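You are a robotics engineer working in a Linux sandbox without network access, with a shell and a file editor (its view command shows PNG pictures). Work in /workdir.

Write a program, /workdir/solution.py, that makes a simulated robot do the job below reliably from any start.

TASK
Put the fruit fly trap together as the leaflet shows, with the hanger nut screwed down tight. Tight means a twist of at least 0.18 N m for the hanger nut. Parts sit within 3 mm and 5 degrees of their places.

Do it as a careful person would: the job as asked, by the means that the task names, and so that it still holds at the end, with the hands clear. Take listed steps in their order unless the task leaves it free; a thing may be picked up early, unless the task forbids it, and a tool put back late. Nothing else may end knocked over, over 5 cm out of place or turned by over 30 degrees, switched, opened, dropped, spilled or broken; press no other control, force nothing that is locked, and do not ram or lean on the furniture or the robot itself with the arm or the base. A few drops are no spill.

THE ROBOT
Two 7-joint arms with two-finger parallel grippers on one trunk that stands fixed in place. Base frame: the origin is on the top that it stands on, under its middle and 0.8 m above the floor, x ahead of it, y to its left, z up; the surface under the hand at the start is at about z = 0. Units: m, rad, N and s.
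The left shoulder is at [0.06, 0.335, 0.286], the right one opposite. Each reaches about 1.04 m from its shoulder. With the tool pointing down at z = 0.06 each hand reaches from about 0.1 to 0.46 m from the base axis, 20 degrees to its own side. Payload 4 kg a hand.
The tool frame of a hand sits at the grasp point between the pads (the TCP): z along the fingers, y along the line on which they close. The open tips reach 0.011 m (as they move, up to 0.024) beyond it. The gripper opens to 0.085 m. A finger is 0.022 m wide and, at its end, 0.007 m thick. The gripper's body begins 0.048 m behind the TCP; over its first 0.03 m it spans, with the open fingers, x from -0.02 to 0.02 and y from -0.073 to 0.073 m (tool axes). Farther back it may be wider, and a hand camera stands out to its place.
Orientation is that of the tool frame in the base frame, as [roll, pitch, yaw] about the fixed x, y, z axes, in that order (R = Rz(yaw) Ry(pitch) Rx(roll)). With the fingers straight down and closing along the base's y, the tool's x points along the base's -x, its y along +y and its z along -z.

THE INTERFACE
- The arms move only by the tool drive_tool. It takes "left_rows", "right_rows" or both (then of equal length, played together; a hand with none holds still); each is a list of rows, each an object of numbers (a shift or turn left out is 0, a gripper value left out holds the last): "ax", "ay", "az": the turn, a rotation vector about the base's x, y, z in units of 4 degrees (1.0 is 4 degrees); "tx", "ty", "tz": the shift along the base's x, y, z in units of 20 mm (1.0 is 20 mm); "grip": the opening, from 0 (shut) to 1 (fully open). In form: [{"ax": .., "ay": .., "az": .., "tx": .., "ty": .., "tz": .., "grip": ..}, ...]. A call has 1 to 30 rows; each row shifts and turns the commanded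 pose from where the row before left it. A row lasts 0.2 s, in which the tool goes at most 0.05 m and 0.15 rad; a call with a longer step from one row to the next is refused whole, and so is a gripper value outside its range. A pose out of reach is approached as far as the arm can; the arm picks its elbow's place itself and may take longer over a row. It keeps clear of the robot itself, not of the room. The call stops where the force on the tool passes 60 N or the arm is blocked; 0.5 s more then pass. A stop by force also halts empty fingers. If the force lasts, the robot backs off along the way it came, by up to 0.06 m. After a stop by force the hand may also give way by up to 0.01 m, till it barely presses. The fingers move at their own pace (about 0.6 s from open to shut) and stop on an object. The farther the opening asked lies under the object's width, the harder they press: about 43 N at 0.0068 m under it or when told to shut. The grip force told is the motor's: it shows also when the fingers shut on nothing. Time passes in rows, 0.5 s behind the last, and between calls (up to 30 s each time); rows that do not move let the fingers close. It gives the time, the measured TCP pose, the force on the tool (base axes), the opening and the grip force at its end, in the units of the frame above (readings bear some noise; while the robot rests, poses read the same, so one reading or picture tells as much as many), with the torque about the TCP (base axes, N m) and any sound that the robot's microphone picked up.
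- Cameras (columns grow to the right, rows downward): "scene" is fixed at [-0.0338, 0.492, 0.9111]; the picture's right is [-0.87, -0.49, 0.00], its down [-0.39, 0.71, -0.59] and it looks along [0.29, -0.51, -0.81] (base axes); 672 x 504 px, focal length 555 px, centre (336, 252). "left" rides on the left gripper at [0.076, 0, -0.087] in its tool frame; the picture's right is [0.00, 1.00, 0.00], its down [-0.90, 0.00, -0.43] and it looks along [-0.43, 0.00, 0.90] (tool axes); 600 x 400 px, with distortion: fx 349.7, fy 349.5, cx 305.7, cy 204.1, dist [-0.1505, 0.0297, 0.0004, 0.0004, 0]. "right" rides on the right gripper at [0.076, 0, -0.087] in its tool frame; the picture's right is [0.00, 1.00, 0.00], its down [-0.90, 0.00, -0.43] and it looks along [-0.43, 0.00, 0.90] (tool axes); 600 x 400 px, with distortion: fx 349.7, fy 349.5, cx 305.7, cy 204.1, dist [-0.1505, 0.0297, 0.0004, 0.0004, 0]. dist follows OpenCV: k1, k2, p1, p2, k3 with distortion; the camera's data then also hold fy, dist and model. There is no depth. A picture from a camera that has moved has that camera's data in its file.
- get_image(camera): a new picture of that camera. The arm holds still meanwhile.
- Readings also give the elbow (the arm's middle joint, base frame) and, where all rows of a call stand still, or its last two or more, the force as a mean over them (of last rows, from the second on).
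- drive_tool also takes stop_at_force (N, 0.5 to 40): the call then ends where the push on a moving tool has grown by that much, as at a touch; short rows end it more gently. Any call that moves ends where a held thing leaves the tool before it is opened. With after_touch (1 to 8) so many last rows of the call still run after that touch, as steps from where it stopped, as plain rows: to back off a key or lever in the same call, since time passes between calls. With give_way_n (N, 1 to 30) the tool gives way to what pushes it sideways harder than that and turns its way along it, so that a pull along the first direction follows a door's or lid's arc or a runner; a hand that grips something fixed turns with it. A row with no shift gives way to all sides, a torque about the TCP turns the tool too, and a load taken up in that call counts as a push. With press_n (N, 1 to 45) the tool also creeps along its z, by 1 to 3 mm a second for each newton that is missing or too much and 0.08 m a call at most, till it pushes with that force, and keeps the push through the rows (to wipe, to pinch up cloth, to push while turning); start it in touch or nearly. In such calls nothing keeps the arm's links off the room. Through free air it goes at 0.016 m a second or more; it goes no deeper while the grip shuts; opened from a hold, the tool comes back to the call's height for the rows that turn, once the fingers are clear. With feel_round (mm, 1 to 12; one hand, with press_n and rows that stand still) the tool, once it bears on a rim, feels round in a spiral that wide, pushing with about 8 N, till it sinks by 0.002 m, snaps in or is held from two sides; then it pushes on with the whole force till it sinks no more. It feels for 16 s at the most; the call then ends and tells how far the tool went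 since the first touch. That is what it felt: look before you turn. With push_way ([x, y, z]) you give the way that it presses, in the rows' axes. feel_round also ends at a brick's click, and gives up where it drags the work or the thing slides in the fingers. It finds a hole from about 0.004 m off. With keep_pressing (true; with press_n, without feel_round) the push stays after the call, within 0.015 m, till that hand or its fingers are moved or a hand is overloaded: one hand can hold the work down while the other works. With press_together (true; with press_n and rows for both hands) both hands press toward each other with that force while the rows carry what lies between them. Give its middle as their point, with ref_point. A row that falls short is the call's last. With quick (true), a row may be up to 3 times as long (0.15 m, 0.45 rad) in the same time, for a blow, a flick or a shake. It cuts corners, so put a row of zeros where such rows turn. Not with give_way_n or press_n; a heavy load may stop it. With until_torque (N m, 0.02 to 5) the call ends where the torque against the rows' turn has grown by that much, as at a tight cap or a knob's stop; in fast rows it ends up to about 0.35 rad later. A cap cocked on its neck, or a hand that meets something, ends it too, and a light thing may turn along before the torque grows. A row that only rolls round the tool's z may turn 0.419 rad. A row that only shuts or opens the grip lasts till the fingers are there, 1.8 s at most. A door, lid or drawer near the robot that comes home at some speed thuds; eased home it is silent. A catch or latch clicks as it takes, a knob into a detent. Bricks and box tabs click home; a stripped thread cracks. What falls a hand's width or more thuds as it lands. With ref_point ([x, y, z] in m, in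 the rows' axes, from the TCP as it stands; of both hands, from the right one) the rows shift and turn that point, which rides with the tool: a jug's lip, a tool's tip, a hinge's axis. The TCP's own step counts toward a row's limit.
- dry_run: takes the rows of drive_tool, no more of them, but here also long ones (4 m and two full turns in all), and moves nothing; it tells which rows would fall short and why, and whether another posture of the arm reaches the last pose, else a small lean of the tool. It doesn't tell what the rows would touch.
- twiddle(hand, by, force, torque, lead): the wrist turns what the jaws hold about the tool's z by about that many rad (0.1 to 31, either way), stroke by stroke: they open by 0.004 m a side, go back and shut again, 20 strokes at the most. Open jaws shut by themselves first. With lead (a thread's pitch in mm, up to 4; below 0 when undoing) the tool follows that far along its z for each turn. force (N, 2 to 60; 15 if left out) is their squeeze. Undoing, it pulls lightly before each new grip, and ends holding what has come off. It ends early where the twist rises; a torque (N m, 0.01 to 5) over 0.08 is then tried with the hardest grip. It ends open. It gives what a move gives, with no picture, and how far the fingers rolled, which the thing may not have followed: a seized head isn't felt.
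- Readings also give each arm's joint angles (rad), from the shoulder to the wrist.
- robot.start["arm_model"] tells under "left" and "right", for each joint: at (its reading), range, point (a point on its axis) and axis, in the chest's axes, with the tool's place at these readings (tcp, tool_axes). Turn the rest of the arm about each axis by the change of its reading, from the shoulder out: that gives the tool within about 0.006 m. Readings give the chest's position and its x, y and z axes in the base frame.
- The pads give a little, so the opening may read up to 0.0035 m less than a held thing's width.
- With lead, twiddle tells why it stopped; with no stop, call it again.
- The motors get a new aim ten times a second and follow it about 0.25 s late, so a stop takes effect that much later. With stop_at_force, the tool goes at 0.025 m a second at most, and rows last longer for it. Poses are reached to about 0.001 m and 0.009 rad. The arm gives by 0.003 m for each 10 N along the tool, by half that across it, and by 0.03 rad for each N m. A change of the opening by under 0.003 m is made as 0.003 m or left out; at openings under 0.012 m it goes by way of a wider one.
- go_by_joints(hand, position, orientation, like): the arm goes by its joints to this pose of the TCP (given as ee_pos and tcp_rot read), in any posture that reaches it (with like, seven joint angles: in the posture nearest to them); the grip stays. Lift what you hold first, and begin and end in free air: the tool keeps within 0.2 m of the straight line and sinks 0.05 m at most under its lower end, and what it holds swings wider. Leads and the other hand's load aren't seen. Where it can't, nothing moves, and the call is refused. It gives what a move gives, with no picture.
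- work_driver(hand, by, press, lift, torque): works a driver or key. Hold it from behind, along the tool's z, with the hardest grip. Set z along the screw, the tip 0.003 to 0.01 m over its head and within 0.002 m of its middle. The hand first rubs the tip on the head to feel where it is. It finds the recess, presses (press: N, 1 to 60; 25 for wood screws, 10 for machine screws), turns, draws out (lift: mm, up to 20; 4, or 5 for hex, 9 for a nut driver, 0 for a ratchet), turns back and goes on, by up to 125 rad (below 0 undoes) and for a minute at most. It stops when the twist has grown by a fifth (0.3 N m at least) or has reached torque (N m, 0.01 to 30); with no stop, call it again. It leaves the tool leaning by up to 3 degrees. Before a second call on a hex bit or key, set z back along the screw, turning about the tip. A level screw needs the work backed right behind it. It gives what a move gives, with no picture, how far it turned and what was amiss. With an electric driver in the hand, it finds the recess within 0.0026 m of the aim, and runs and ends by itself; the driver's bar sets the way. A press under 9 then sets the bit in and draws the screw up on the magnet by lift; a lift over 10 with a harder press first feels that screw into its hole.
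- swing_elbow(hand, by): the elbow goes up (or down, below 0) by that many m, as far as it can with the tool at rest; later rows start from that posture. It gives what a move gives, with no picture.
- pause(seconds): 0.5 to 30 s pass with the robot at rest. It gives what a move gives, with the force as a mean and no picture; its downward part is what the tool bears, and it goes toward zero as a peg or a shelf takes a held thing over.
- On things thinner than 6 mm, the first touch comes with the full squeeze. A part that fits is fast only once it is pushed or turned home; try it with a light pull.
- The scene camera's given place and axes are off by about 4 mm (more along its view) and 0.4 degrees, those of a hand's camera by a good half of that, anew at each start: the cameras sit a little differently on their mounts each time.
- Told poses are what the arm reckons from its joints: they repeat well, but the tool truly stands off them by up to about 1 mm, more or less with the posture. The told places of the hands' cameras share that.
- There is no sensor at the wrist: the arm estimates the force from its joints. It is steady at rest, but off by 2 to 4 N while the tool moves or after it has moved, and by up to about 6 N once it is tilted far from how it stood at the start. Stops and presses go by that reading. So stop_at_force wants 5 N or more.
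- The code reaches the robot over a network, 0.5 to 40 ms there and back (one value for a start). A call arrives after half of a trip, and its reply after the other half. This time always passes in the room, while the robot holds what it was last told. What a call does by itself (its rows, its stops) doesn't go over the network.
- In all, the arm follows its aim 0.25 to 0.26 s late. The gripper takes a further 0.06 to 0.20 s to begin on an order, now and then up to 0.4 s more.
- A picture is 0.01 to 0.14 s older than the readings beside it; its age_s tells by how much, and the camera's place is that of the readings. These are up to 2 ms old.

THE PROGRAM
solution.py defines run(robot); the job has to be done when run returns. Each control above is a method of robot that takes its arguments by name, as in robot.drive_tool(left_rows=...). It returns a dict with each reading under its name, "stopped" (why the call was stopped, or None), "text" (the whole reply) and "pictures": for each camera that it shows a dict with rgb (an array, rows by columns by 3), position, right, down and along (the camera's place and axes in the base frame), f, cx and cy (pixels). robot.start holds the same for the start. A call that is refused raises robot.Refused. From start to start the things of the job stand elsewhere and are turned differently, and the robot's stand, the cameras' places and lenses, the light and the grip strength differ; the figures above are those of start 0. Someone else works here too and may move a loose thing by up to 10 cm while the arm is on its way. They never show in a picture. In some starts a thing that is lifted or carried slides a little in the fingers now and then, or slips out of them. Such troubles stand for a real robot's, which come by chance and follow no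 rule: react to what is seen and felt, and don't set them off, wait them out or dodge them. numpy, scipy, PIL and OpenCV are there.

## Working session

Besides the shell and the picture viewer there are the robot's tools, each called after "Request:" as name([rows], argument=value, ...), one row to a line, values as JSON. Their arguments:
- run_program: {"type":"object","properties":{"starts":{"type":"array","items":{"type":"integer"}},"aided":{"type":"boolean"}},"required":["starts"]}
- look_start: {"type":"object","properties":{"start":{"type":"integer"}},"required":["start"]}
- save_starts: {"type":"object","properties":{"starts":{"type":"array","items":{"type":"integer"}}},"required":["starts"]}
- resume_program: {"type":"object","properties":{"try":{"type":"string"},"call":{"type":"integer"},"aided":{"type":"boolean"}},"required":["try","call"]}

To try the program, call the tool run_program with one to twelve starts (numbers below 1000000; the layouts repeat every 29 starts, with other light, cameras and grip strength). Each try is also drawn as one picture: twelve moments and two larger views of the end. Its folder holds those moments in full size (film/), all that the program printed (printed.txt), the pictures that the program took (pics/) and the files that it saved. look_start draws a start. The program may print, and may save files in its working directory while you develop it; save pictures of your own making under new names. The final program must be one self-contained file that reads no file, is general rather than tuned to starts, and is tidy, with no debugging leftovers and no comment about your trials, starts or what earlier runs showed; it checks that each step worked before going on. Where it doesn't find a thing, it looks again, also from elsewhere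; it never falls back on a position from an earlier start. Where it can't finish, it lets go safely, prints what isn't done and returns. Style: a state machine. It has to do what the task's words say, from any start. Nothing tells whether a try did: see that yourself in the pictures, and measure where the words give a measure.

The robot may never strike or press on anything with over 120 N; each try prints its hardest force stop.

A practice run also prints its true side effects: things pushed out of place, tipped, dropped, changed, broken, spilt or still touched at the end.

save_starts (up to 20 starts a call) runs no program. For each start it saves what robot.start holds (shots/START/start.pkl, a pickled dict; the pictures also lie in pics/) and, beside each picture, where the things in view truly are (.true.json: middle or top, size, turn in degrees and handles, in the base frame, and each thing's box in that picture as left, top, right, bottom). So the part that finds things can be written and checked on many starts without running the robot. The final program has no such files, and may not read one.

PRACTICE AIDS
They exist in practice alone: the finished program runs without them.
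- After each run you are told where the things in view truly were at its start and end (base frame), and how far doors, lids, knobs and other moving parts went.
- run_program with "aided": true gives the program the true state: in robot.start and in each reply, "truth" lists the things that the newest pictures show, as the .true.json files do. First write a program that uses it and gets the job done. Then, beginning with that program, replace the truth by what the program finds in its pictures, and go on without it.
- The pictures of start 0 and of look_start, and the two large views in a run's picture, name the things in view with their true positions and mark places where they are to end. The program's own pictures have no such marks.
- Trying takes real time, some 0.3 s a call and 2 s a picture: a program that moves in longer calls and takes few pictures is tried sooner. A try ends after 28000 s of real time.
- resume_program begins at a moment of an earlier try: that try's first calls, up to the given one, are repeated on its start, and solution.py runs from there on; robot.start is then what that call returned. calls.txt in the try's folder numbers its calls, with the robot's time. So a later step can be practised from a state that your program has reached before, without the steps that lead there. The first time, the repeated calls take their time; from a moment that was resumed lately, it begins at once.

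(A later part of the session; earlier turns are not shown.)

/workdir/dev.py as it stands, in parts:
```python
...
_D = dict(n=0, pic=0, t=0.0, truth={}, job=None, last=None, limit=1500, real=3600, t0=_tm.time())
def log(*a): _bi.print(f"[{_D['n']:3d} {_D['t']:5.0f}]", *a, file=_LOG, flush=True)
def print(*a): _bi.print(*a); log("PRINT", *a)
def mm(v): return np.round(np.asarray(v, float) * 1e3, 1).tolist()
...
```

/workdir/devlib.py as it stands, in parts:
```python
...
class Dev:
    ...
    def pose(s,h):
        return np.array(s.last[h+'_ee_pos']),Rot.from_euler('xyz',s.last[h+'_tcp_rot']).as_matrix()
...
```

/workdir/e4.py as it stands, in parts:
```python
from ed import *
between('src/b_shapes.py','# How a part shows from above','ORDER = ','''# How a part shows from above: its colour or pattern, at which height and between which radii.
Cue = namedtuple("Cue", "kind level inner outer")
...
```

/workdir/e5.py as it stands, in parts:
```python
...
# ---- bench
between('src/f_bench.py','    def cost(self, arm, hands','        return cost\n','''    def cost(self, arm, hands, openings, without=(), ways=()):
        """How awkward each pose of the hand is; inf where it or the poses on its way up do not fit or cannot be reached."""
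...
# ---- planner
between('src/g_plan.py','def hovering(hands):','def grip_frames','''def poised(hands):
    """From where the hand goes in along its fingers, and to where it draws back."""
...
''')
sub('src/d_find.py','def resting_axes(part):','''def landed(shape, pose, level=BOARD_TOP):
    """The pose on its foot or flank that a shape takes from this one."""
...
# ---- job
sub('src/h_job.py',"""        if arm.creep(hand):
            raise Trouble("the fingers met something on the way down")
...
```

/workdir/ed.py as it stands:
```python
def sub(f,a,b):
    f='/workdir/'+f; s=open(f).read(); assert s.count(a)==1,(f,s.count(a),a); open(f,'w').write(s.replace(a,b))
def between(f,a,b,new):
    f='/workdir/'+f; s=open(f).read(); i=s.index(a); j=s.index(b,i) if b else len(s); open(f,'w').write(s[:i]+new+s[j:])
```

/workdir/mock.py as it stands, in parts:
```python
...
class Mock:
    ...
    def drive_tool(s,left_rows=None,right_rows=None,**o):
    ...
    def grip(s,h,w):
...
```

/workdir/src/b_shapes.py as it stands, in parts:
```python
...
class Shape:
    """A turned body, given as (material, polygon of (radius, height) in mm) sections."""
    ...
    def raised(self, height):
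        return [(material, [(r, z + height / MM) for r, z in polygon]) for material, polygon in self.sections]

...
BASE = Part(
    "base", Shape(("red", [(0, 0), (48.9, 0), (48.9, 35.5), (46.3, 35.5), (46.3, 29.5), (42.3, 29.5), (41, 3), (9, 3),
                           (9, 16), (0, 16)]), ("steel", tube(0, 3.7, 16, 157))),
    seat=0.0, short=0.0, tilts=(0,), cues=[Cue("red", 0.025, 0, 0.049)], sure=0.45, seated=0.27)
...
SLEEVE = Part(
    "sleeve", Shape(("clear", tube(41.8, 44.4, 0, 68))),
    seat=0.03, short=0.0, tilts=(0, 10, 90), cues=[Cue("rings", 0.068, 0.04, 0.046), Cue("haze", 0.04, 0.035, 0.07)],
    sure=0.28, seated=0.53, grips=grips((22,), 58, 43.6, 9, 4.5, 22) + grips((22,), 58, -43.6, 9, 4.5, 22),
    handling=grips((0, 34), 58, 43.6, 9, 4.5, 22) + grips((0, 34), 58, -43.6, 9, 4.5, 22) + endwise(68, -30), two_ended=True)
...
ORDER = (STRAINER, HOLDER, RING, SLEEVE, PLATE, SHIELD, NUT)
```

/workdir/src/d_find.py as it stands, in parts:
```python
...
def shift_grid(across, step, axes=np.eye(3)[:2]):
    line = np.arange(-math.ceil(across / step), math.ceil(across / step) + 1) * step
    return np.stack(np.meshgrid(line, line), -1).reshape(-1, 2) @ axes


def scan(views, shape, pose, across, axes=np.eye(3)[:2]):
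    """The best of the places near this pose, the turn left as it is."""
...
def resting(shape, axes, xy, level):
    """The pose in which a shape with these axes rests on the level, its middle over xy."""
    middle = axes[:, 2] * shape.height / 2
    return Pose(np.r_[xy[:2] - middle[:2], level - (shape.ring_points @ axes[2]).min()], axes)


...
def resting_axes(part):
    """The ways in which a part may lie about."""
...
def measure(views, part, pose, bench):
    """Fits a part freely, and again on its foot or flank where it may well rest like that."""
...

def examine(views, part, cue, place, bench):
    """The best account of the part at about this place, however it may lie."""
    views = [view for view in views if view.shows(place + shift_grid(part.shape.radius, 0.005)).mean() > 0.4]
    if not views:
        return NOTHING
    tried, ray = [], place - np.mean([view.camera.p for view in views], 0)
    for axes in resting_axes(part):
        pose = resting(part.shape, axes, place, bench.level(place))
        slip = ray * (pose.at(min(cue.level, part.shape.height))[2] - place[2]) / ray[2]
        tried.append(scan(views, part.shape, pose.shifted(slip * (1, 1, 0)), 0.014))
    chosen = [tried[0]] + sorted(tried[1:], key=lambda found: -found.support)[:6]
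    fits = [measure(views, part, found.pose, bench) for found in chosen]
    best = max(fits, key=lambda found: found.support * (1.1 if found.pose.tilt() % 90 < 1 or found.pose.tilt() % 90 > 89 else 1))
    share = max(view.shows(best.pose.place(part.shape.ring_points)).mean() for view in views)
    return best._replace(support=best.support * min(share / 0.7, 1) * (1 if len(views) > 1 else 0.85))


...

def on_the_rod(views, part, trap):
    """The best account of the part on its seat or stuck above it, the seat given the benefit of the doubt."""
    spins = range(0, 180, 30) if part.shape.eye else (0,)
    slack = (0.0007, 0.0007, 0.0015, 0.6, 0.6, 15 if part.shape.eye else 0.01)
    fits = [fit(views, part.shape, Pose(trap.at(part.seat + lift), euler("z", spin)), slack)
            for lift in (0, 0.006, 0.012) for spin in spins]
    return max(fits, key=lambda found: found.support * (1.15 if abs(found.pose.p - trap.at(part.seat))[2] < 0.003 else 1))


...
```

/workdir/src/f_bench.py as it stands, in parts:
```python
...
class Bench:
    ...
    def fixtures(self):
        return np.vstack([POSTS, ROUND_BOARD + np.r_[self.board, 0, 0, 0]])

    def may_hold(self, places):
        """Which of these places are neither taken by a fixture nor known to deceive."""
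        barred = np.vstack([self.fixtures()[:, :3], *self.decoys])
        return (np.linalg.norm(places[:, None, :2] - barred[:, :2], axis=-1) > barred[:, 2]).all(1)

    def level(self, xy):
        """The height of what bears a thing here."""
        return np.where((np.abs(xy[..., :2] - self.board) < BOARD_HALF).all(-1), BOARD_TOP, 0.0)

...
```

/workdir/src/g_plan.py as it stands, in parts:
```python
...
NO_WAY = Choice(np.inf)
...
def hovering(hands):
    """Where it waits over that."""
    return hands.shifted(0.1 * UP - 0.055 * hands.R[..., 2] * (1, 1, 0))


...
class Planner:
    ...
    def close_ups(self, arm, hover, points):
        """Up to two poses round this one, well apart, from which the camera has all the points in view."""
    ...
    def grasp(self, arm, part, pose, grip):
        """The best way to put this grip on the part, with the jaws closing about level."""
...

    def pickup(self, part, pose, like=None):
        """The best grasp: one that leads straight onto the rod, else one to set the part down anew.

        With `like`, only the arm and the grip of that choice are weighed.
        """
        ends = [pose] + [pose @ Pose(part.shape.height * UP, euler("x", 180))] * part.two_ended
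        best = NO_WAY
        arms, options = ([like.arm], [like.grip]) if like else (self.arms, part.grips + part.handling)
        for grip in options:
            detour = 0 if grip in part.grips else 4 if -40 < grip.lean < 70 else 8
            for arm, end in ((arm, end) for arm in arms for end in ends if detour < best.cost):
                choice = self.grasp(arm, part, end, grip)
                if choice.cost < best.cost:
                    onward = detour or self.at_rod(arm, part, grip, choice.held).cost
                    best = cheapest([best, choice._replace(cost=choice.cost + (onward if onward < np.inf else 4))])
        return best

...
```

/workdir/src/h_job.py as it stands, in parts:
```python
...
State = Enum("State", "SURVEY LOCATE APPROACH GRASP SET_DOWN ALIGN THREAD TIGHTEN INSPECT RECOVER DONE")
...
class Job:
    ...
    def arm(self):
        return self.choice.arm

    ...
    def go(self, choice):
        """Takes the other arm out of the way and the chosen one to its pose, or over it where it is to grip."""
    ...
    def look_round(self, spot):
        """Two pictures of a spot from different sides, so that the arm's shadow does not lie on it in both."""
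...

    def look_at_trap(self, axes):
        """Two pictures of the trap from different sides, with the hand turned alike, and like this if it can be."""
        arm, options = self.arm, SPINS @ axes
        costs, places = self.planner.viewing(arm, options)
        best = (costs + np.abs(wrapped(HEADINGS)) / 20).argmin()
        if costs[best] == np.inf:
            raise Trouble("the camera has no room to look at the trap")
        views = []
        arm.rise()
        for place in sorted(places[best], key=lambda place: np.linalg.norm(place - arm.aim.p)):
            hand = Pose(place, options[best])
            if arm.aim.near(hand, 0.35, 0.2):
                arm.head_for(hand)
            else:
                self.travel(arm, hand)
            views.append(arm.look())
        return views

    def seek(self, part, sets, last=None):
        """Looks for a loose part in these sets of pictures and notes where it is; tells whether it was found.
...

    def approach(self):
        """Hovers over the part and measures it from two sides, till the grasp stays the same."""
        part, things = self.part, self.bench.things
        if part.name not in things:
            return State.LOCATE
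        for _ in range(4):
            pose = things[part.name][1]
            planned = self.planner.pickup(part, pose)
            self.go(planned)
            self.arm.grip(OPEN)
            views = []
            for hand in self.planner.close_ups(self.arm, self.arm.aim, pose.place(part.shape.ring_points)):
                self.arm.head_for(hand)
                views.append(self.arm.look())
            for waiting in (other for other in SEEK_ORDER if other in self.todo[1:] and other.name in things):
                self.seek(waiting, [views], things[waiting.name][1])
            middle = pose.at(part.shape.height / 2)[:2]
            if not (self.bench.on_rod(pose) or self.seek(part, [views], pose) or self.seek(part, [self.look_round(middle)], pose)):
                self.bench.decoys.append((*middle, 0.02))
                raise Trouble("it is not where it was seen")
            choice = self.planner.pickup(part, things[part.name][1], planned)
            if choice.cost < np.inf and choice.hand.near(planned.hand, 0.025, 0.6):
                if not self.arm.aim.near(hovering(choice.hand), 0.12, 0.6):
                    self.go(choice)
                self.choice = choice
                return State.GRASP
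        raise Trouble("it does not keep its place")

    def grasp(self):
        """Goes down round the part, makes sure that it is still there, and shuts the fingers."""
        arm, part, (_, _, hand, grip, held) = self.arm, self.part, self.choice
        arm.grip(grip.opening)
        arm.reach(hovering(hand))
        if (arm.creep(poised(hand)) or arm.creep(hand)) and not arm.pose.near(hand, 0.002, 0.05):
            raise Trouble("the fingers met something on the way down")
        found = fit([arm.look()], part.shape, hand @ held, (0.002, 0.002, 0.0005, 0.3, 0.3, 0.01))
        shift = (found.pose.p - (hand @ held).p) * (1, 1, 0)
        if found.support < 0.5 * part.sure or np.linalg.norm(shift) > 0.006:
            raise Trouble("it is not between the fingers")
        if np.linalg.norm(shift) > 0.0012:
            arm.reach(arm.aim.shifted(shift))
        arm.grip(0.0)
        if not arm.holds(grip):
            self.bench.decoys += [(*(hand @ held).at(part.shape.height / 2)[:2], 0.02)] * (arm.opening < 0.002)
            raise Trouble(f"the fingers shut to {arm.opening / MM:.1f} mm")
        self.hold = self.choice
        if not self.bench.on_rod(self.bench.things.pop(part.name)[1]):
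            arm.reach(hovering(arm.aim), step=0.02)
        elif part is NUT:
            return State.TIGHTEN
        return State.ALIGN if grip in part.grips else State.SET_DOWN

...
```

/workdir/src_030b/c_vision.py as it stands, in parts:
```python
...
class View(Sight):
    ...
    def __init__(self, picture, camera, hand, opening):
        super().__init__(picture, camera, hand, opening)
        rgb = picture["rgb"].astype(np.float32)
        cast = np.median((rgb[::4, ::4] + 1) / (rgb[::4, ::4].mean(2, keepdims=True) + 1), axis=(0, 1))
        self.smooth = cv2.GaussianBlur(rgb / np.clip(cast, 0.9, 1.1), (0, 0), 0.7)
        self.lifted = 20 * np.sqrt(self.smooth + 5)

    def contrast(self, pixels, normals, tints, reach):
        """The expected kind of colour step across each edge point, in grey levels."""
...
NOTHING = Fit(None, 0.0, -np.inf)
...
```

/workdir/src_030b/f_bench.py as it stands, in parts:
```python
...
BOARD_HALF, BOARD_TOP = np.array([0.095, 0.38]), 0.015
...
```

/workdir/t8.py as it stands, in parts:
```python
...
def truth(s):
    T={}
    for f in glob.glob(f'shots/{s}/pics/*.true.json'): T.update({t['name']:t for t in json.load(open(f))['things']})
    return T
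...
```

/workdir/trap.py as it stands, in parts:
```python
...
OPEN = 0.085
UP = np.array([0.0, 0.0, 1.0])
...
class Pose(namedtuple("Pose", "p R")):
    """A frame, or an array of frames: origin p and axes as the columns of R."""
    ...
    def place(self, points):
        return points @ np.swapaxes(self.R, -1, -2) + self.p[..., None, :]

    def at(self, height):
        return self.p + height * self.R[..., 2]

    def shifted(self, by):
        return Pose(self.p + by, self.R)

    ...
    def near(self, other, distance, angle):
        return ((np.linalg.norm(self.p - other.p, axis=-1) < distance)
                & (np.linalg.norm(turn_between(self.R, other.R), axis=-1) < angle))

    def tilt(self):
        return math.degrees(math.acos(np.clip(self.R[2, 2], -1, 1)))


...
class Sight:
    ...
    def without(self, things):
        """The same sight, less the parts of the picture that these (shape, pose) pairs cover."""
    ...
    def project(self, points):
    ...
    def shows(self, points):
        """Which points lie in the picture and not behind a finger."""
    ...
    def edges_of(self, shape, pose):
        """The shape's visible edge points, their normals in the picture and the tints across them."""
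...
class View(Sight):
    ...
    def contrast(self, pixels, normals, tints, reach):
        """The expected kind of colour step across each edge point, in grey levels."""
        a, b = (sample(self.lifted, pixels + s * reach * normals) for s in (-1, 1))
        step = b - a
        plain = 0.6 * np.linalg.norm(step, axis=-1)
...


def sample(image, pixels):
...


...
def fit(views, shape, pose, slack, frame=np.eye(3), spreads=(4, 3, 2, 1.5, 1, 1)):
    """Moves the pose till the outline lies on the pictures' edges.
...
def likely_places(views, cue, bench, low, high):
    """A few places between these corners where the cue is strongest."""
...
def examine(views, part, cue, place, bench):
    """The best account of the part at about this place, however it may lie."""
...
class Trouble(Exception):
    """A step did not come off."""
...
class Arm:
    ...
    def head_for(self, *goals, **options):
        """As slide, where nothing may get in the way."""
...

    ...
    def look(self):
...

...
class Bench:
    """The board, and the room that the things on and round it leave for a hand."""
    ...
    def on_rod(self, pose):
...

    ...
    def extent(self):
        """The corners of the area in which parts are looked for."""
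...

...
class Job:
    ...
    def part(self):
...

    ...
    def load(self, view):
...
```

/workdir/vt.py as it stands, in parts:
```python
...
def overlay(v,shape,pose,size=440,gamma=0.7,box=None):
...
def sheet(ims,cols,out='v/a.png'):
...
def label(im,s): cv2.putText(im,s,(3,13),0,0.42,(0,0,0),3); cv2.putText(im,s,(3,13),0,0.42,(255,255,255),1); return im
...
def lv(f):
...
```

```bash
cd /workdir && export OMP_NUM_THREADS=1 && cat t13.py; grep -n "search\|STATE\|PRINT" runs/030_start17/log.txt | sed -n '40,110p' | cut -c1-170
```

```text
from vt import *
import sys
ims=[]
for a in sys.argv[1:]:
    r,i=a.split(':'); v=lv(f'runs/{r}/v{int(i):03d}.pkl'); ims.append(label(raw(v),f'{r} {i} {v.d["state"]} {v.d["part"]}'))
sheet(ims,2)
162:[170   342]   search [38, 39] sleeve sup 0.51 [228.7, 167.9, 49.1] t0 ERR [0.7, 0.9, 0.1] tilt 0/0
163:[170   342] STATE grasp sleeve left 22 cost 0.5 cpu 37 real 521 board 
168:[176   354] STATE align sleeve left 22 cost 0.5 cpu 37 real 536 board 
170:[180   358] PRINT sleeve, align: the left arm was stopped: stopped in row 4 (left hand): the held thing left the tool; the commanded pose is now the measured one
171:[180   358] STATE recover sleeve left 22 cost 0.1 cpu 37 real 543 board 
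173:[182   360] STATE locate sleeve left 22 cost 0.1 cpu 37 real 545 board 
178:[194   379]   search [44, 45] sleeve sup 0.21 [48.5, 75.6, 40.6] t11 ERR [-93.5, -70.4, -4.4] tilt 11/90
185:[209   413]   search [48, 49] sleeve sup 0.20 [47.9, -36.1, 34.0] t0 ERR [-94.1, -182.1, -11.0] tilt 0/90
187:[212   418]   search [49, 50] sleeve sup 0.23 [281.4, -371.8, 34.0] t0 ERR [139.4, -517.8, -11.0] tilt 0/90
188:[212   418] PRINT sleeve, locate: the sleeve is not to be seen
189:[212   418] STATE recover sleeve right  cost 0.0 cpu 49 real 615 board 
191:[214   421] STATE inspect sleeve right  cost 0.0 cpu 49 real 618 board 
200:[219   427] PRINT sleeve, inspect: it is not on the trap
201:[219   427] STATE recover sleeve right  cost 0.0 cpu 51 real 626 board 
202:[220   430] STATE approach sleeve right  cost 0.0 cpu 51 real 628 board [285.7, 57.7]
203:[220   430] STATE locate sleeve right  cost 0.0 cpu 51 real 628 board 
205:[223   432]   search [53] sleeve sup 0.21 [154.3, 467.5, 34.0] t0 ERR [12.3, 321.5, -11.0] tilt 0/90
209:[232   454]   search [55, 56] sleeve sup 0.31 [280.4, -376.0, 41.7] t11 ERR [138.4, -522.0, -3.3] tilt 11/90
211:[235   459]   search [56, 57] sleeve sup 0.24 [276.3, -363.8, 40.7] t13 ERR [134.3, -509.8, -4.3] tilt 13/90
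215:[241   480]   search [58] sleeve sup 0.25 [163.6, 469.7, 34.0] t0 ERR [21.6, 323.7, -11.0] tilt 0/90
219:[250   507] PRINT sleeve, locate: the sleeve is not to be seen
220:[250   507] STATE recover sleeve left  cost 0.4 cpu 62 real 714 board 
222:[252   510] STATE inspect sleeve left  cost 0.4 cpu 62 real 717 board 
229:[256   514] PRINT sleeve, inspect: it is not on the trap
230:[256   514] STATE recover sleeve left  cost 0.4 cpu 64 real 723 board 
231:[257   516] STATE approach sleeve left  cost 0.4 cpu 64 real 726 board [285.7, 57.7]
232:[257   516] STATE locate sleeve left  cost 0.4 cpu 64 real 726 board 
234:[260   520]   search [64] sleeve sup 0.26 [64.9, 22.3, 43.7] t13 ERR [-77.1, -123.7, -1.3] tilt 13/90
238:[267   544]   search [65, 66] sleeve sup 0.29 [34.5, 48.6, 41.6] t12 ERR [-107.5, -97.4, -3.4] tilt 12/90
240:[270   548]   search [66, 67] sleeve sup 0.21 [146.6, 241.4, 34.0] t0 ERR [4.6, 95.4, -11.0] tilt 0/90
243:[274   566]   search [67, 68] sleeve sup 0.25 [42.4, 31.4, 41.0] t11 ERR [-99.6, -114.6, -4.0] tilt 11/90
247:[280   578]   search [69] sleeve sup 0.21 [158.2, 90.1, 41.9] t14 ERR [16.2, -55.9, -3.1] tilt 14/90
249:[283   582]   search [69, 70] sleeve sup 0.21 [158.2, 90.1, 41.9] t14 ERR [16.2, -55.9, -3.1] tilt 14/90
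251:[286   585]   search [70, 71] sleeve sup 0.22 [37.1, -45.6, 41.2] t12 ERR [-104.9, -191.6, -3.8] tilt 12/90
253:[289   590]   search [71, 72] sleeve sup 0.20 [153.7, 107.6, 40.1] t12 ERR [11.7, -38.4, -4.9] tilt 12/90
254:[289   590] PRINT sleeve, locate: the sleeve is not to be seen
255:[289   590] STATE recover sleeve right  cost 0.2 cpu 75 real 808 board 
256:[290   592] STATE inspect sleeve right  cost 0.2 cpu 75 real 810 board 
264:[295   598] PRINT sleeve, inspect: it is not on the trap
265:[295   598] STATE recover sleeve right  cost 0.2 cpu 77 real 819 board 
266:[296   601] STATE approach sleeve right  cost 0.2 cpu 77 real 821 board [285.7, 57.7]
267:[296   601] STATE locate sleeve right  cost 0.2 cpu 77 real 821 board 
274:[312   623]   search [78, 79] sleeve sup 0.23 [263.3, -353.7, 41.5] t13 ERR [121.3, -499.7, -3.5] tilt 13/90
279:[319   642]   search [80] sleeve sup 0.21 [343.0, 346.1, 49.0] t0 ERR [201.0, 200.1, 4.0] tilt 0/90
281:[322   647]   search [80, 81] sleeve sup 0.20 [62.4, 417.6, 34.0] t0 ERR [-79.6, 271.6, -11.0] tilt 0/90
283:[325   651]   search [81, 82] sleeve sup 0.25 [37.7, 48.3, 41.3] t13 ERR [-104.3, -97.7, -3.7] tilt 13/90
285:[328   656] PRINT sleeve, locate: the sleeve is not to be seen
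286:[328   656] STATE recover sleeve left  cost 0.0 cpu 86 real 883 board 
287:[329   658] STATE inspect sleeve left  cost 0.0 cpu 86 real 885 board 
295:[334   664] PRINT sleeve, inspect: it is not on the trap
298:[337   677] PRINT Not done: sleeve, entry plate, rain shield, hanger nut.
```

```bash
cd /workdir && export OMP_NUM_THREADS=1 && cat > t35.py <<'E'
"""show every candidate fit: run part ids..."""
from vt import *
import time,sys
BY={p.name:p for p in (BASE,)+ORDER}; b=Bench(); TN={'sleeve':'trap sleeve'}; run,part=sys.argv[1],BY[sys.argv[2]]; ims=[]
for ids in sys.argv[3:]:
    V=[lv(f'runs/{run}/v{int(i):03d}.pkl') for i in ids.split(',')]; d=V[-1].d; b.board=d['board']
    t=[v.truth[TN.get(part.name,part.name)] for v in V if TN.get(part.name,part.name) in v.truth]; c=np.array(t[0]['centre']) if t else np.zeros(3)
    known=Shape(*BASE.shape.sections,*[x for n in d['done'] for x in BY[n].shape.raised(BY[n].seat)])
    W=[v.without([(known if k=='base' else BY[k].shape,Pose(*q)) for k,q in d['things'].items() if k!=part.name]) for v in V]
    for cue in part.cues:
        for p in likely_places(W,cue,b,*b.extent()):
            f=examine(W,part,cue,p,b)
            if f.pose is not None and f.support>.24:
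                m=f.pose.at(part.shape.height/2); w=max(W,key=lambda w:w.shows(f.pose.place(part.shape.ring_points)).mean())
                ims.append(label(overlay(w,part.shape,f.pose,260),'%s %.2f t%.0f e%.0f %s'%(ids,f.support,f.pose.tilt(),np.linalg.norm(m-c)*1e3,m[:2].round(2))))
sheet(ims[:20],5)
E
python t35.py 030_start17 sleeve 43,44 44,45 53 54,55 64,65 65,66 69,70 81,82
```

```text
(no output)
```

View /workdir/v/a.png

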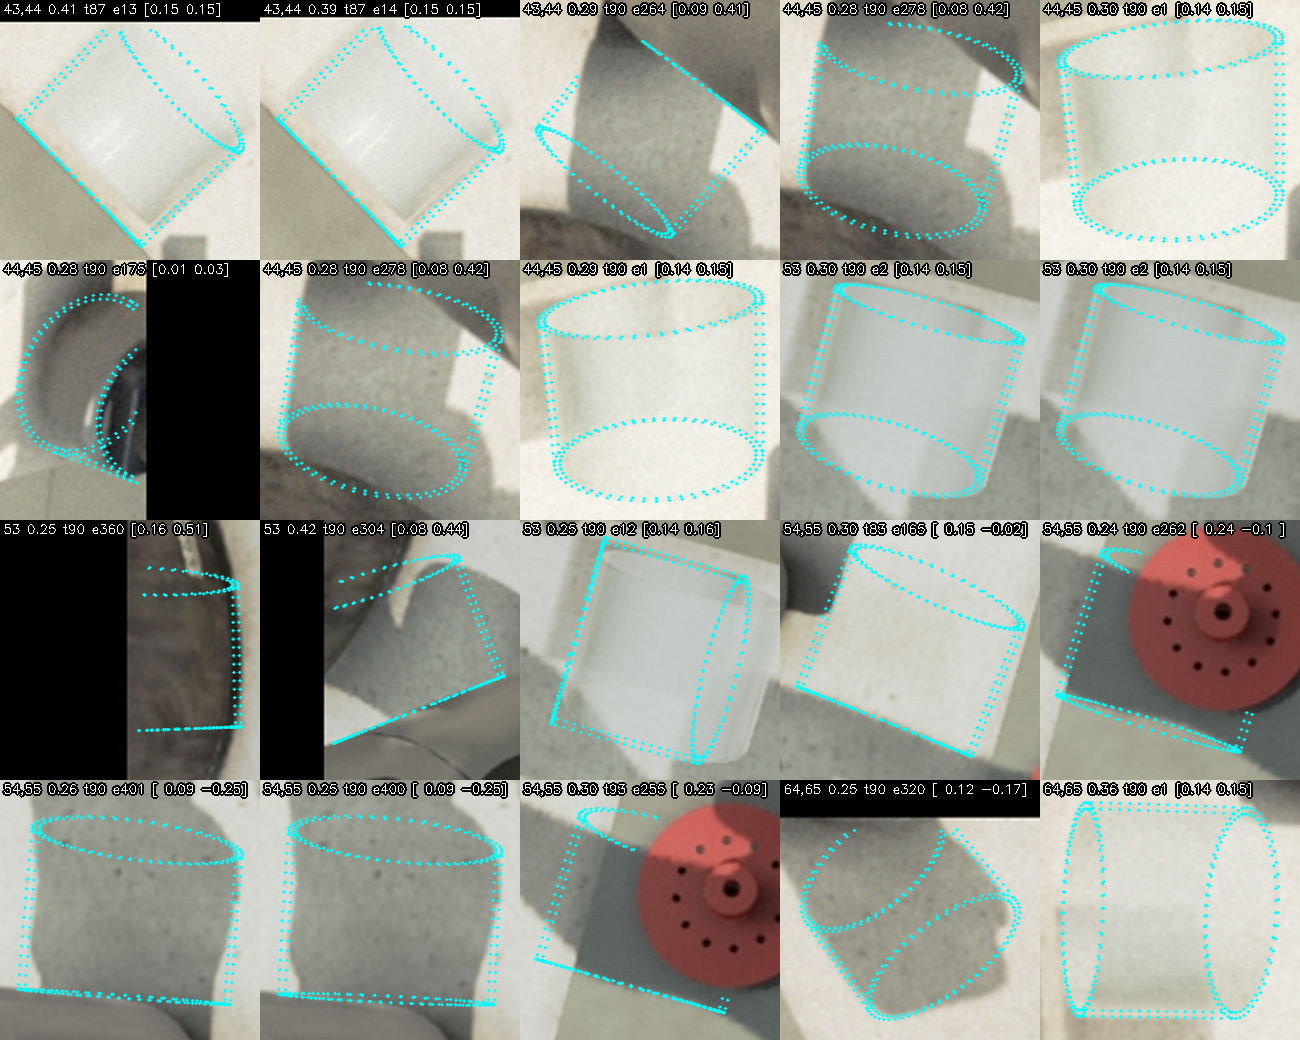

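```bash
cd /workdir && export OMP_NUM_THREADS=1 && cat > t36.py <<'E'
"""contrasts on true sleeve edges"""
from vt import *
import sys
def stats(v,pose):
    pts,n,t=v.edges_of(SLEEVE.shape,pose)
    if len(pts)<200: return None
    px=v.project(pose.place(pts)); c=np.max([v.contrast(px+s*n,n,t,.9) for s in (-.5,0,.5)],0)
    return np.percentile(c,[10,25,50,75,90,97]).round(0)
for r in sorted(glob.glob('runs/030_*')):
    for f in sorted(glob.glob(r+'/v*.pkl')):
        d=pickle.load(open(f,'rb'))
        if d['part']=='sleeve' and d['state']=='approach':
            v=lv(f); t=v.truth.get('trap sleeve')
            if t and t['tilt']==0:
                p=fit([v],SLEEVE.shape,Pose(np.array(t['centre'])-.034*UP,np.eye(3)),(.002,.002,.001,.01,.01,.01)); print(f[5:],'%.2f'%p.support,stats(v,p.pose)); break
V=[lv(f'runs/030_start17/v{i:03d}.pkl') for i in (64,65)]; b=Bench(); b.board=V[0].d['board']
pose=examine(V,SLEEVE,SLEEVE.cues[1],np.array([.142,.146,.055]),b).pose; print(pose.at(.034),pose.R[:,2]); pickle.dump(tuple(pose),open('pose_sleeve17.pkl','wb'))
for i in range(42,84):
    v=lv(f'runs/030_start17/v{i:03d}.pkl'); s=stats(v,pose)
    if s is not None: print(i,'%.2f'%fit([v],SLEEVE.shape,pose,(.001,.001,.001,.5,.5,.01)).support,s)
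E
python t36.py
```

```text
030_start10/v043.pkl 0.46 [ 4.  7. 10. 18. 25. 37.]
030_start11/v038.pkl 0.53 [ 4.  8. 15. 23. 32. 39.]
030_start12/v045.pkl 0.58 [ 4.  9. 16. 26. 38. 44.]
030_start13/v043.pkl 0.65 [ 8. 10. 16. 26. 37. 57.]
030_start15/v038.pkl 0.62 [ 5.  8. 17. 27. 34. 39.]
030_start17/v038.pkl 0.52 [ 3.  6. 14. 21. 36. 39.]
030_start18/v046.pkl 0.48 [ 4.  6. 13. 22. 30. 41.]
030_start19/v038.pkl 0.58 [ 5.  7. 15. 20. 32. 37.]
030_start2/v038.pkl 0.58 [ 4.  6. 15. 28. 38. 55.]
030_start4/v038.pkl 0.57 [ 4.  6. 17. 24. 37. 40.]
030_start5/v056.pkl 0.64 [ 5. 12. 19. 28. 45. 48.]
030_start9/v038.pkl 0.61 [ 6.  8. 17. 25. 33. 36.]
[0.14257846 0.14696516 0.04438338] [ 9.99995744e-01 -2.91198402e-03 -1.80066251e-04]
42 0.29 [ 2.  3.  5.  8. 11. 19.]
43 0.23 [ 2.  3.  4.  6.  8. 14.]
45 0.35 [ 3.  4.  6. 10. 15. 22.]
46 0.32 [ 2.  4.  6. 10. 16. 25.]
47 0.43 [ 2.  4.  7. 13. 22. 26.]
50 0.40 [ 2.  4.  8. 12. 21. 39.]
52 0.51 [ 3.  6. 11. 17. 25. 33.]
53 0.35 [ 2.  3.  6. 13. 19. 22.]
57 0.34 [ 1.  3.  5.  9. 20. 31.]
61 0.26 [ 2.  3.  4.  7. 10. 13.]
62 0.32 [ 2.  3.  5.  9. 14. 20.]
65 0.36 [ 3.  4.  7. 10. 18. 24.]
67 0.35 [ 2.  3.  6. 10. 17. 32.]
68 0.33 [ 2.  3.  6.  9. 17. 23.]
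72 0.35 [ 2.  3.  6.  9. 16. 22.]
73 0.37 [ 2.  3.  6. 11. 16. 23.]
74 0.40 [ 2.  4.  6. 12. 22. 28.]
80 0.36 [ 2.  4.  7. 11. 17. 25.]
82 0.37 [ 3.  4.  7. 11. 19. 23.]
83 0.31 [ 2.  3.  6.  8. 12. 20.]
```

```bash
cd /workdir && export OMP_NUM_THREADS=1 && cat > t37.py <<'E'
"""colour step across the sleeve's silhouette"""
from vt import *
import sys
def steps(v,pose):
    pts=pose.place(SLEEVE.shape.ring_points); px=v.project(pts); idx=cv2.convexHull(px.astype(np.float32),returnPoints=False).ravel()
    a,b=pts[idx],pts[np.roll(idx,-1)]; L=np.r_[0,np.cumsum(np.linalg.norm(v.project(b)-v.project(a),axis=1))]; s=np.linspace(0,L[-1],60,endpoint=False)
    P=np.column_stack([np.interp(s,L,np.r_[a[:,k],a[0,k]]) for k in range(3)]); P=P[v.shows(P)]; m=pose.at(.034)
    if len(P)<40: return None
    im=cv2.GaussianBlur(v.smooth,(0,0),2)
    i,o=(sample(im,v.project(m+k*(P-m))) for k in (.86,1.1)); return i,o
def show(tag,v,pose):
    r=steps(v,pose)
    if r is None: return
    i,o=r; d=np.log((i+10)/(o+10)); g=d[:,1]-d[:,0]; bl=d[:,1]-d[:,2]
    print(tag,'out',np.median(o,0).round(),'in',np.median(i,0).round(),'dL',np.percentile(d.mean(1),[10,50,90]).round(2),'G-R',(1e3*np.percentile(g,[10,25,50,75,90])).round(),'G-B',(1e3*np.percentile(bl,[10,50,90])).round())
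for r in sorted(glob.glob('runs/030_*')):
    for f in sorted(glob.glob(r+'/v*.pkl')):
        d=pickle.load(open(f,'rb'))
        if d['part']=='sleeve' and d['state']=='approach':
            v=lv(f); t=v.truth.get('trap sleeve')
            if t and t['tilt']==0: show(f[9:-4],v,Pose(np.array(t['centre'])-.034*UP,np.eye(3))); break
pose=Pose(*pickle.load(open('pose_sleeve17.pkl','rb')))
for i in range(42,84): show(i,lv(f'runs/030_start17/v{i:03d}.pkl'),pose)
E
python t37.py
```

```text
start10/v043 out [131. 125. 121.] in [102. 104. 104.] dL [-0.34 -0.13  0.55] G-R [-2.  8. 22. 50. 83.] G-B [-50.  -9.   7.]
start11/v038 out [88. 89. 88.] in [111. 116. 116.] dL [-0.21  0.03  0.4 ] G-R [ 0.  3. 11. 27. 30.] G-B [-20.  -6.   4.]
start12/v045 out [136. 138. 131.] in [104. 107. 106.] dL [-0.36 -0.2   0.58] G-R [-11.   1.  15.  24.  30.] G-B [-39. -20.  23.]
start13/v043 out [102. 106. 107.] in [101. 110. 111.] dL [-0.62 -0.08  0.34] G-R [-6.  8. 32. 43. 49.] G-B [-53. -15.  14.]
start15/v038 out [95. 97. 99.] in [101. 107. 110.] dL [-0.46 -0.08  0.31] G-R [-4.  6. 18. 31. 43.] G-B [-28.  -9.   7.]
start17/v038 out [139. 139. 127.] in [111. 114. 109.] dL [-0.37 -0.2   0.08] G-R [-8. -4. 20. 32. 38.] G-B [-61. -24.  92.]
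start18/v046 out [158. 153. 139.] in [94. 94. 93.] dL [-0.62 -0.14  0.69] G-R [-24. -19.  -7.  30.  38.] G-B [-58.  10.  43.]
start19/v038 out [96. 94. 93.] in [112. 112. 111.] dL [-0.41 -0.17  0.46] G-R [-25. -12.  13.  26.  32.] G-B [-47. -15.  28.]
start2/v038 out [73. 74. 75.] in [82. 84. 86.] dL [-0.36 -0.06  0.69] G-R [-24.  -5.  11.  20.  39.] G-B [-50. -20.  42.]
start4/v038 out [131. 132. 128.] in [111. 115. 114.] dL [-0.51 -0.19  0.33] G-R [-14.  -8.  16.  25.  30.] G-B [-38.   0.  37.]
start5/v056 out [167. 166. 156.] in [126. 127. 126.] dL [-0.35 -0.19  0.63] G-R [-31. -17.  18.  32.  35.] G-B [-53. -27.  16.]
start9/v038 out [99. 99. 98.] in [105. 108. 110.] dL [-0.14  0.02  0.35] G-R [ 0.  6. 15. 21. 26.] G-B [-29.  -7.   3.]
42 out [211. 215. 226.] in [189. 196. 201.] dL [-0.17 -0.06  0.05] G-R [ 5.  8. 13. 18. 36.] G-B [-50.   9.  44.]
43 out [202. 203. 210.] in [193. 198. 206.] dL [-0.13 -0.05  0.09] G-R [ 8. 12. 19. 39. 43.] G-B [-70.   5.  33.]
45 out [218. 222. 236.] in [202. 209. 221.] dL [-0.12 -0.02  0.1 ] G-R [ 4.  9. 14. 32. 41.] G-B [-50.   1.  41.]
46 out [219. 221. 237.] in [196. 201. 212.] dL [-0.15 -0.04  0.47] G-R [ 3.  6. 13. 20. 34.] G-B [-51.  11.  40.]
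47 out [197. 202. 221.] in [181. 188. 203.] dL [-0.11 -0.04  0.18] G-R [ 4.  8. 15. 35. 41.] G-B [-81.   7.  32.]
50 out [197. 198. 213.] in [150. 154. 152.] dL [-0.24 -0.01  0.32] G-R [ 5.  7. 13. 26. 53.] G-B [-5. 11. 68.]
52 out [136. 136. 135.] in [118. 124. 126.] dL [-0.35 -0.01  0.12] G-R [11. 23. 30. 48. 81.] G-B [-58.  -5.  27.]
53 out [143. 145. 146.] in [157. 161. 172.] dL [-0.08  0.07  0.3 ] G-R [ 2.  4. 13. 31. 37.] G-B [-66. -36.  15.]
57 out [173. 173. 184.] in [157. 160. 168.] dL [-0.15 -0.01  0.16] G-R [ 6.  9. 12. 30. 40.] G-B [-66.   8.  37.]
61 out [204. 206. 216.] in [190. 194. 202.] dL [-0.09 -0.02  0.09] G-R [ 8. 11. 14. 30. 35.] G-B [-57.  -0.  22.]
62 out [230. 232. 246.] in [211. 216. 226.] dL [-0.09 -0.02  0.07] G-R [ 5.  9. 14. 30. 35.] G-B [-53.  -0.  22.]
65 out [205. 205. 216.] in [190. 195. 205.] dL [-0.12 -0.02  0.16] G-R [ 4.  9. 17. 31. 45.] G-B [-48.  -2.  36.]
67 out [223. 223. 238.] in [205. 208. 219.] dL [-0.1  -0.02  0.16] G-R [ 8. 11. 15. 33. 61.] G-B [-18.   4.  23.]
68 out [217. 220. 236.] in [199. 204. 216.] dL [-0.11 -0.03  0.09] G-R [ 4.  7. 13. 28. 43.] G-B [-60.   5.  34.]
72 out [179. 180. 191.] in [163. 166. 173.] dL [-0.12 -0.02  0.09] G-R [ 5.  8. 13. 34. 41.] G-B [-61.  -1.  26.]
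73 out [191. 190. 199.] in [183. 187. 198.] dL [-0.13 -0.03  0.13] G-R [ 7. 11. 18. 32. 41.] G-B [-68.   1.  28.]
74 out [183. 182. 196.] in [168. 168. 178.] dL [-0.1  -0.02  0.21] G-R [ 5.  8. 13. 35. 51.] G-B [-91.  -0.  27.]
80 out [220. 225. 242.] in [200. 207. 217.] dL [-0.11 -0.05  0.15] G-R [ 2.  4.  7. 24. 37.] G-B [-72.  10.  31.]
82 out [208. 211. 225.] in [193. 200. 212.] dL [-0.13 -0.01  0.14] G-R [ 1.  9. 17. 34. 43.] G-B [-45.  -5.  41.]
83 out [206. 209. 224.] in [189. 194. 204.] dL [-0.16 -0.05  0.07] G-R [ 5.  7. 12. 26. 38.] G-B [-55.  10.  37.]
```

```bash
cd /workdir && export OMP_NUM_THREADS=1 && grep -n "SLEEVE" -A3 src_027/b_shapes.py | head; python - <<'E'
from ed import *
between('src/d_find.py','def examine(views','def on_the_rod','''def veiled(view, shape, pose):
    """The share of a clear shape's silhouette along which the picture is a little greener inside, and not much darker."""
    hull = cv2.convexHull(view.project(pose.place(shape.ring_points)).astype(np.int32))
    rim = np.argwhere(cv2.polylines(np.zeros_like(view.hidden), [hull], True, 1) > view.hidden)[:, ::-1]
    if len(rim) < 50:
        return 0.0
    middle = view.project(pose.at(shape.height / 2))
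    inside, outside = (sample(view.tones, middle + scale * (rim - middle)) for scale in (0.88, 1.1))
    step = inside - outside
    return np.mean((step[:, 1] - step[:, 0] > 0.005) & (step.mean(1) > -0.2))


def examine(views, part, cue, place, bench):
    """The best account of the part at about this place, however it may lie."""
    views = [view for view in views if view.shows(place + shift_grid(part.shape.radius, 0.005)).mean() > 0.4]
    if not views:
        return NOTHING

    def judged(found):
        """A clear part on its flank has edges too faint to go by alone."""
        if part.shape.solid.any() or abs(found.pose.tilt() - 90) > 45:
            return found
        return found._replace(support=found.support + 0.6 * (np.mean([veiled(view, part.shape, found.pose) for view in views]) - 0.55))

    tried, ray = [], place - np.mean([view.camera.p for view in views], 0)
    for axes in resting_axes(part):
        pose = resting(part.shape, axes, place, bench.level(place))
        slip = ray * (pose.at(min(cue.level, part.shape.height))[2] - place[2]) / ray[2]
        tried.append(judged(scan(views, part.shape, pose.shifted(slip * (1, 1, 0)), 0.014)))
    chosen = [tried[0]] + sorted(tried[1:], key=lambda found: -found.support)[:6]
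    fits = [judged(measure(views, part, found.pose, bench)) for found in chosen]
    fits = [found for found in fits if bench.may_hold(found.pose.at(part.shape.height / 2)[None], 0.6 * part.shape.radius)[0]]
    if not fits:
        return NOTHING
    best = max(fits, key=lambda found: found.support * (1.1 if found.pose.tilt() % 90 < 1 or found.pose.tilt() % 90 > 89 else 1))
    share = max(view.shows(best.pose.place(part.shape.ring_points)).mean() for view in views)
    return best._replace(support=best.support * min(share / 0.7, 1) * (1 if len(views) > 1 else 0.85))


def search(views, part, bench, low, high):
    """The best account of the part anywhere between these corners."""
    fits = (examine(views, part, cue, place, bench) for cue in part.cues for place in likely_places(views, cue, bench, low, high))
    return max(fits, key=lambda found: found.support, default=NOTHING)


''')
sub('src/c_vision.py',"        self.lifted = 20 * np.sqrt(self.smooth + 5)\n","        self.lifted = 20 * np.sqrt(self.smooth + 5)\n        self.tones = np.log(cv2.GaussianBlur(self.smooth, (0, 0), 2) + 10)\n")
between('src/f_bench.py','    def may_hold(','    def level(','''    def may_hold(self, places, radius=0.0):
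        """Which of these places have room beside the fixtures and before the leaflet, and are not known to deceive."""
        barred = np.vstack([self.fixtures()[:, :3] + (0, 0, radius), *self.decoys])
        clear = (np.linalg.norm(places[:, None, :2] - barred[:, :2], axis=-1) > barred[:, 2]).all(1)
        return clear & (places[:, 0] < self.board[0] + BOARD_HALF[0] + 0.005)

''')
E
sh build.sh; python t31.py 030_start17 sleeve 42,43 43,44 44,45 45,46 46,47 50,51 53 54,55 61,62 64,65 65,66 67,68 69,70 73,74 81,82 | cut -c1-250
```

```text
143:SLEEVE = Part("sleeve", Shape(("clear", tube(41.8, 44.4, 0, 68))),
144-              0.030, Cue("rings", 0.068, 0.040, 0.046, 0.36, 0.53), (0, 10),
145-              grips((22,), 58, 43.6, 9, 4.5, 22) + grips((22,), 58, -43.6, 9, 4.5, 22),
146-              grips((0,), 58, 43.6, 9, 4.5, 22) + grips((0,), 58, -43.6, 9, 4.5, 22), two_ended=True)
--
159:ORDER = (STRAINER, HOLDER, RING, SLEEVE, PLATE, SHIELD, NUT)
160-
161-
42,43  rings (142: 0.05 t13 e162) (291: 0.19 t0 e294) (121: 0.15 t10 e129) haze (252: 0.21 t0 e269) (2: 0.36 t87 e12) (114: 0.13 t0 e96) (140: 0.14 t12 e146) 4s
43,44  rings (2: 0.38 t87 e13) (283: 0.16 t8 e285) (260: 0.16 t13 e280) haze (2: 0.32 t87 e14) (260: 0.19 t90 e279) (310: 0.19 t11 e313) (120: 0.15 t10 e129) 3s
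44,45  rings (260: 0.26 t90 e286) (27: 0.47 t90 e1) (60: 0.09 t9 e56) haze (279: 0.26 t90 e286) (291: 0.19 t12 e278) (6: 0.47 t90 e1) (120: 0.13 t90 e125) 5s
45,46  rings (277: 0.12 t0 e289) (333: 0.15 t12 e346) (258: 0.12 t0 e275) haze (258: 0.24 t0 e284) (294: 0.19 t12 e281) (11: 0.49 t90 e2) (119: 0.14 t0 e116) 4s
46,47  rings (494: 0.18 t8 e490) (220: 0.11 t10 e223) (409: 0.13 t0 e420) haze (252: 0.41 t90 e276) (114: 0.16 t12 e102) (9: 0.48 t90 e2) (239: 0.16 t0 e233) 3s
50,51  rings (20: 0.42 t90 e2) (319: 0.18 t10 e342) (401: 0.19 t13 e401) haze (354: 0.14 t0 e345) (8: 0.42 t90 e2) (15: 0.42 t90 e2) (89: 0.11 t0 e92) 4s
53  rings (5: 0.42 t90 e2) (20: 0.42 t90 e2) haze (276: 0.45 t90 e304) (6: 0.26 t90 e8) (110: 0.13 t11 e108) 3s
54,55  rings (165: 0.15 t12 e157) (285: 0.09 t13 e269) (245: 0.17 t11 e240) (395: 0.18 t0 e394) haze (297: 0.19 t8 e294) (251: 0.13 t11 e268) (399: 0.18 t0 e394) (251: 0.18 t11 e247) 4s
61,62  rings (227: 0.11 t0 e242) (300: 0.15 t0 e292) haze (272: 0.26 t90 e292) (251: 0.11 t90 e271) (5: 0.35 t88 e13) (178: 0.16 t10 e178) 3s
64,65  rings (271: 0.16 t0 e285) (129: 0.14 t0 e142) (69: 0.10 t0 e74) haze (11: 0.52 t90 e1) 2s
65,66  rings (305: 0.34 t90 e335) (245: 0.25 t0 e257) haze (262: 0.25 t0 e258) (9: 0.46 t90 e1) (190: 0.17 t9 e202) 3s
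67,68  rings (255: 0.17 t13 e253) haze (256: 0.21 t0 e282) (4: 0.50 t90 e2) (118: 0.14 t0 e106) 4s
69,70  rings (310: 0.16 t7 e298) (74: 0.30 t100 e16) haze (359: 0.12 t9 e362) (400: 0.16 t0 e389) (43: 0.33 t101 e16) (400: 0.12 t10 e403) 4s
73,74  rings (176: 0.07 t0 e183) (209: 0.18 t10 e206) (214: 0.13 t0 e216) (227: 0.18 t10 e232) haze (6: 0.35 t90 e9) (183: 0.12 t7 e188) (211: 0.18 t10 e206) (372: 0.14 t0 e360) 4s
81,82  rings (89: 0.18 t0 e110) haze (278: 0.21 t90 e286) (15: 0.57 t90 e1) (126: 0.13 t90 e129) (292: 0.19 t9 e309) 4s
```

```bash
cd /workdir && export OMP_NUM_THREADS=1 && python - <<'E'
from ed import *
sub('src/b_shapes.py',"sure=0.28, seated=0.53","sure=0.36, seated=0.53")
between('src/h_job.py','    def approach(self):','    def grasp(self):','''    def approach(self):
        """Hovers over the part and measures it from two sides, till the grasp stays the same."""
        part, things = self.part, self.bench.things
        if part.name not in things:
            return State.LOCATE
        for _ in range(4):
            pose = things[part.name][1]
            planned = self.planner.pickup(part, pose)
            views = self.look_closely(planned) if planned.grip else []
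            middle = pose.at(part.shape.height / 2)[:2]
            if not (self.bench.on_rod(pose) or self.seek(part, [views], pose) or self.seek(part, [self.look_round(middle)], pose)):
                self.bench.decoys.append((*middle, 0.02))
                raise Trouble("it is not where it was seen")
            choice = self.planner.pickup(part, things[part.name][1], planned)
            if not (planned.grip or choice.grip):
                self.bench.decoys.append((*middle, 0.02))
                raise Trouble("neither hand has room to take it")
            if planned.grip and choice.grip and choice.hand.near(planned.hand, 0.025, 0.6):
                if not self.arm.aim.near(hovering(choice.hand), 0.12, 0.6):
                    self.go(choice)
                self.choice = choice
                return State.GRASP
        raise Trouble("it does not keep its place")

''')
sub('src/h_job.py','''    def look_at_trap(self, axes):''','''    def look_closely(self, choice):
        """Two pictures of the part from where the hand hovers for this grasp; other parts in them are measured anew."""
        things, views = self.bench.things, []
        self.go(choice)
        self.arm.grip(OPEN)
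        for hand in self.planner.close_ups(self.arm, self.arm.aim, (choice.hand @ choice.held).place(self.part.shape.ring_points)):
            self.arm.head_for(hand)
            views.append(self.arm.look())
        for waiting in (other for other in SEEK_ORDER if other in self.todo[1:] and other.name in things):
            self.seek(waiting, [views], things[waiting.name][1])
        return views

    def look_at_trap(self, axes):''')
sub('src/g_plan.py',"def pickup(self, part, pose, like=None):","def pickup(self, part, pose, like=NO_WAY):")
sub('src/g_plan.py',"if like else (self.arms","if like.grip else (self.arms")
sub('src/d_find.py','''    """The best account of the part anywhere between these corners."""
    fits = (examine(views, part, cue, place, bench) for cue in part.cues for place in likely_places(views, cue, bench, low, high))
''','''    """The best account of the part anywhere between these corners."""
    fits = (examine(views, part, cue, place, bench) for cue in part.cues if views
            for place in likely_places(views, cue, bench, low, high))
''')
E
cat > x_drop.py <<'E'


# ---- dev: lets parts fall during carries
_D['limit'] = 3200; _D['real'] = 6000
def _setup(job):
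    import random
    rng = random.Random(int(abs(job.arms[0].picture['cx']) * 1e4)); inner = job.robot._r; st = dict(hold=None, k=0, done=set())
    def due():
        if not job.hold or job.part.name in st['done'] or _D['state'] in ('tighten',): st['hold'] = None; return False
        if st['hold'] is None: st['hold'] = 1; st['k'] = rng.choice([1, 1, 2, 2, 2, 3, 3, 4, 4, 5, 6])
        st['k'] -= 1
        return st['k'] <= 0
    def fall(h, rows):
        st['done'].add(job.part.name); rows = [dict(r) for r in rows]
        rows[rng.randrange(max(len(rows) - 2, 1))]['grip'] = (job.hold.grip.width + 0.007) / OPEN
        inner.drive_tool(**{h + '_rows': rows}); r = dict(inner.drive_tool(**{h + '_rows': [{'grip': 0}]}))
        log('DROP', job.part.name, _D['state'], mm(r[h + '_ee_pos'])); r['stopped'] = 'the held thing left the tool (dev)'; return r
    class Dropper:
        start, Refused = inner.start, inner.Refused
        def __getattr__(s, name):
            def call(**k):
                h = k.get('hand') or ('left' if 'left_rows' in k else 'right')
                moving = name == 'go_by_joints' or (name == 'drive_tool' and len(k) == 1 and len(k[h + '_rows']) > 1)
                if moving and job.hold and job.hold.arm.name == h and due(): return fall(h, k.get(h + '_rows') or [{}, {}])
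                return getattr(inner, name)(**k)
            return call
    job.robot._r = Dropper()
E
sh build.sh; (timeout 560 python mock.py 18 slip:nut:2 > o1.txt 2>&1 &); timeout 560 python mock.py 7 late:ring:1 slip:holder:2 > o2.txt 2>&1; sleep 45; cat o1.txt o2.txt; grep -c BUG mk/18/log.txt mk/7/log.txt
```

```text
** swing right room 0.032 low 0.244 [ 0.8  0.3  0.1  1.7 -0.4  1.1 -1.7] [ 1.6  0.9  0.3  0.8  0.4  1.7 -1.9]
** threaded strainer disc e 0.11
strainer disc: in place
** swing left room -0.020 low 0.373 [-1.4  0.2  0.1  1.4 -0.   1.6  1.5] [ 0.7 -0.5 -0.2  2.  -0.   1.6 -1. ]
** dropped lure holder [ 0.184 -0.287  0.046]
lure holder, grasp: the left arm was stopped: stopped: left the tool
** swing left room 0.004 low 0.265 [ 1.1  0.3 -0.   1.5 -0.   1.3  0.4] [ 1.4  0.5 -0.3  1.3  0.3  1.2  2.2]
lure holder, approach: neither hand has room to take it
** swing left room 0.004 low 0.236 [ 1.4  0.5 -0.3  1.3  0.3  1.2  2.2] [ 0.6  0.4 -0.2  1.8 -0.9  1.   1.9]
** swing left room -0.028 low 0.210 [-1.6  0.3 -0.9  2.1 -0.3  1.4  2.4] [ 1.4  0.5  0.8  1.8  0.2  1.6 -2.4]
lure holder, locate: the lure holder is not to be seen
lure holder, inspect: it is not on the trap
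lure holder, approach: neither hand has room to take it
** swing left room -0.028 low 0.210 [-1.6  0.3 -0.9  2.1 -0.3  1.4  2.4] [ 1.4  0.5  0.8  1.8  0.2  1.6 -2.4]
lure holder, locate: the lure holder is not to be seen
lure holder, inspect: it is not on the trap
lure holder, approach: neither hand has room to take it
** swing left room -0.028 low 0.210 [-1.6  0.3 -0.9  2.1 -0.3  1.4  2.4] [ 1.4  0.5  0.8  1.8  0.2  1.6 -2.4]
lure holder, locate: the lure holder is not to be seen
Not done: lure holder, lure ring, sleeve, entry plate, rain shield, hanger nut.
7 t 516 on 1 turns 0 pics 70 calls 280 cpu 48
mk/18/log.txt:0
mk/7/log.txt:0
```

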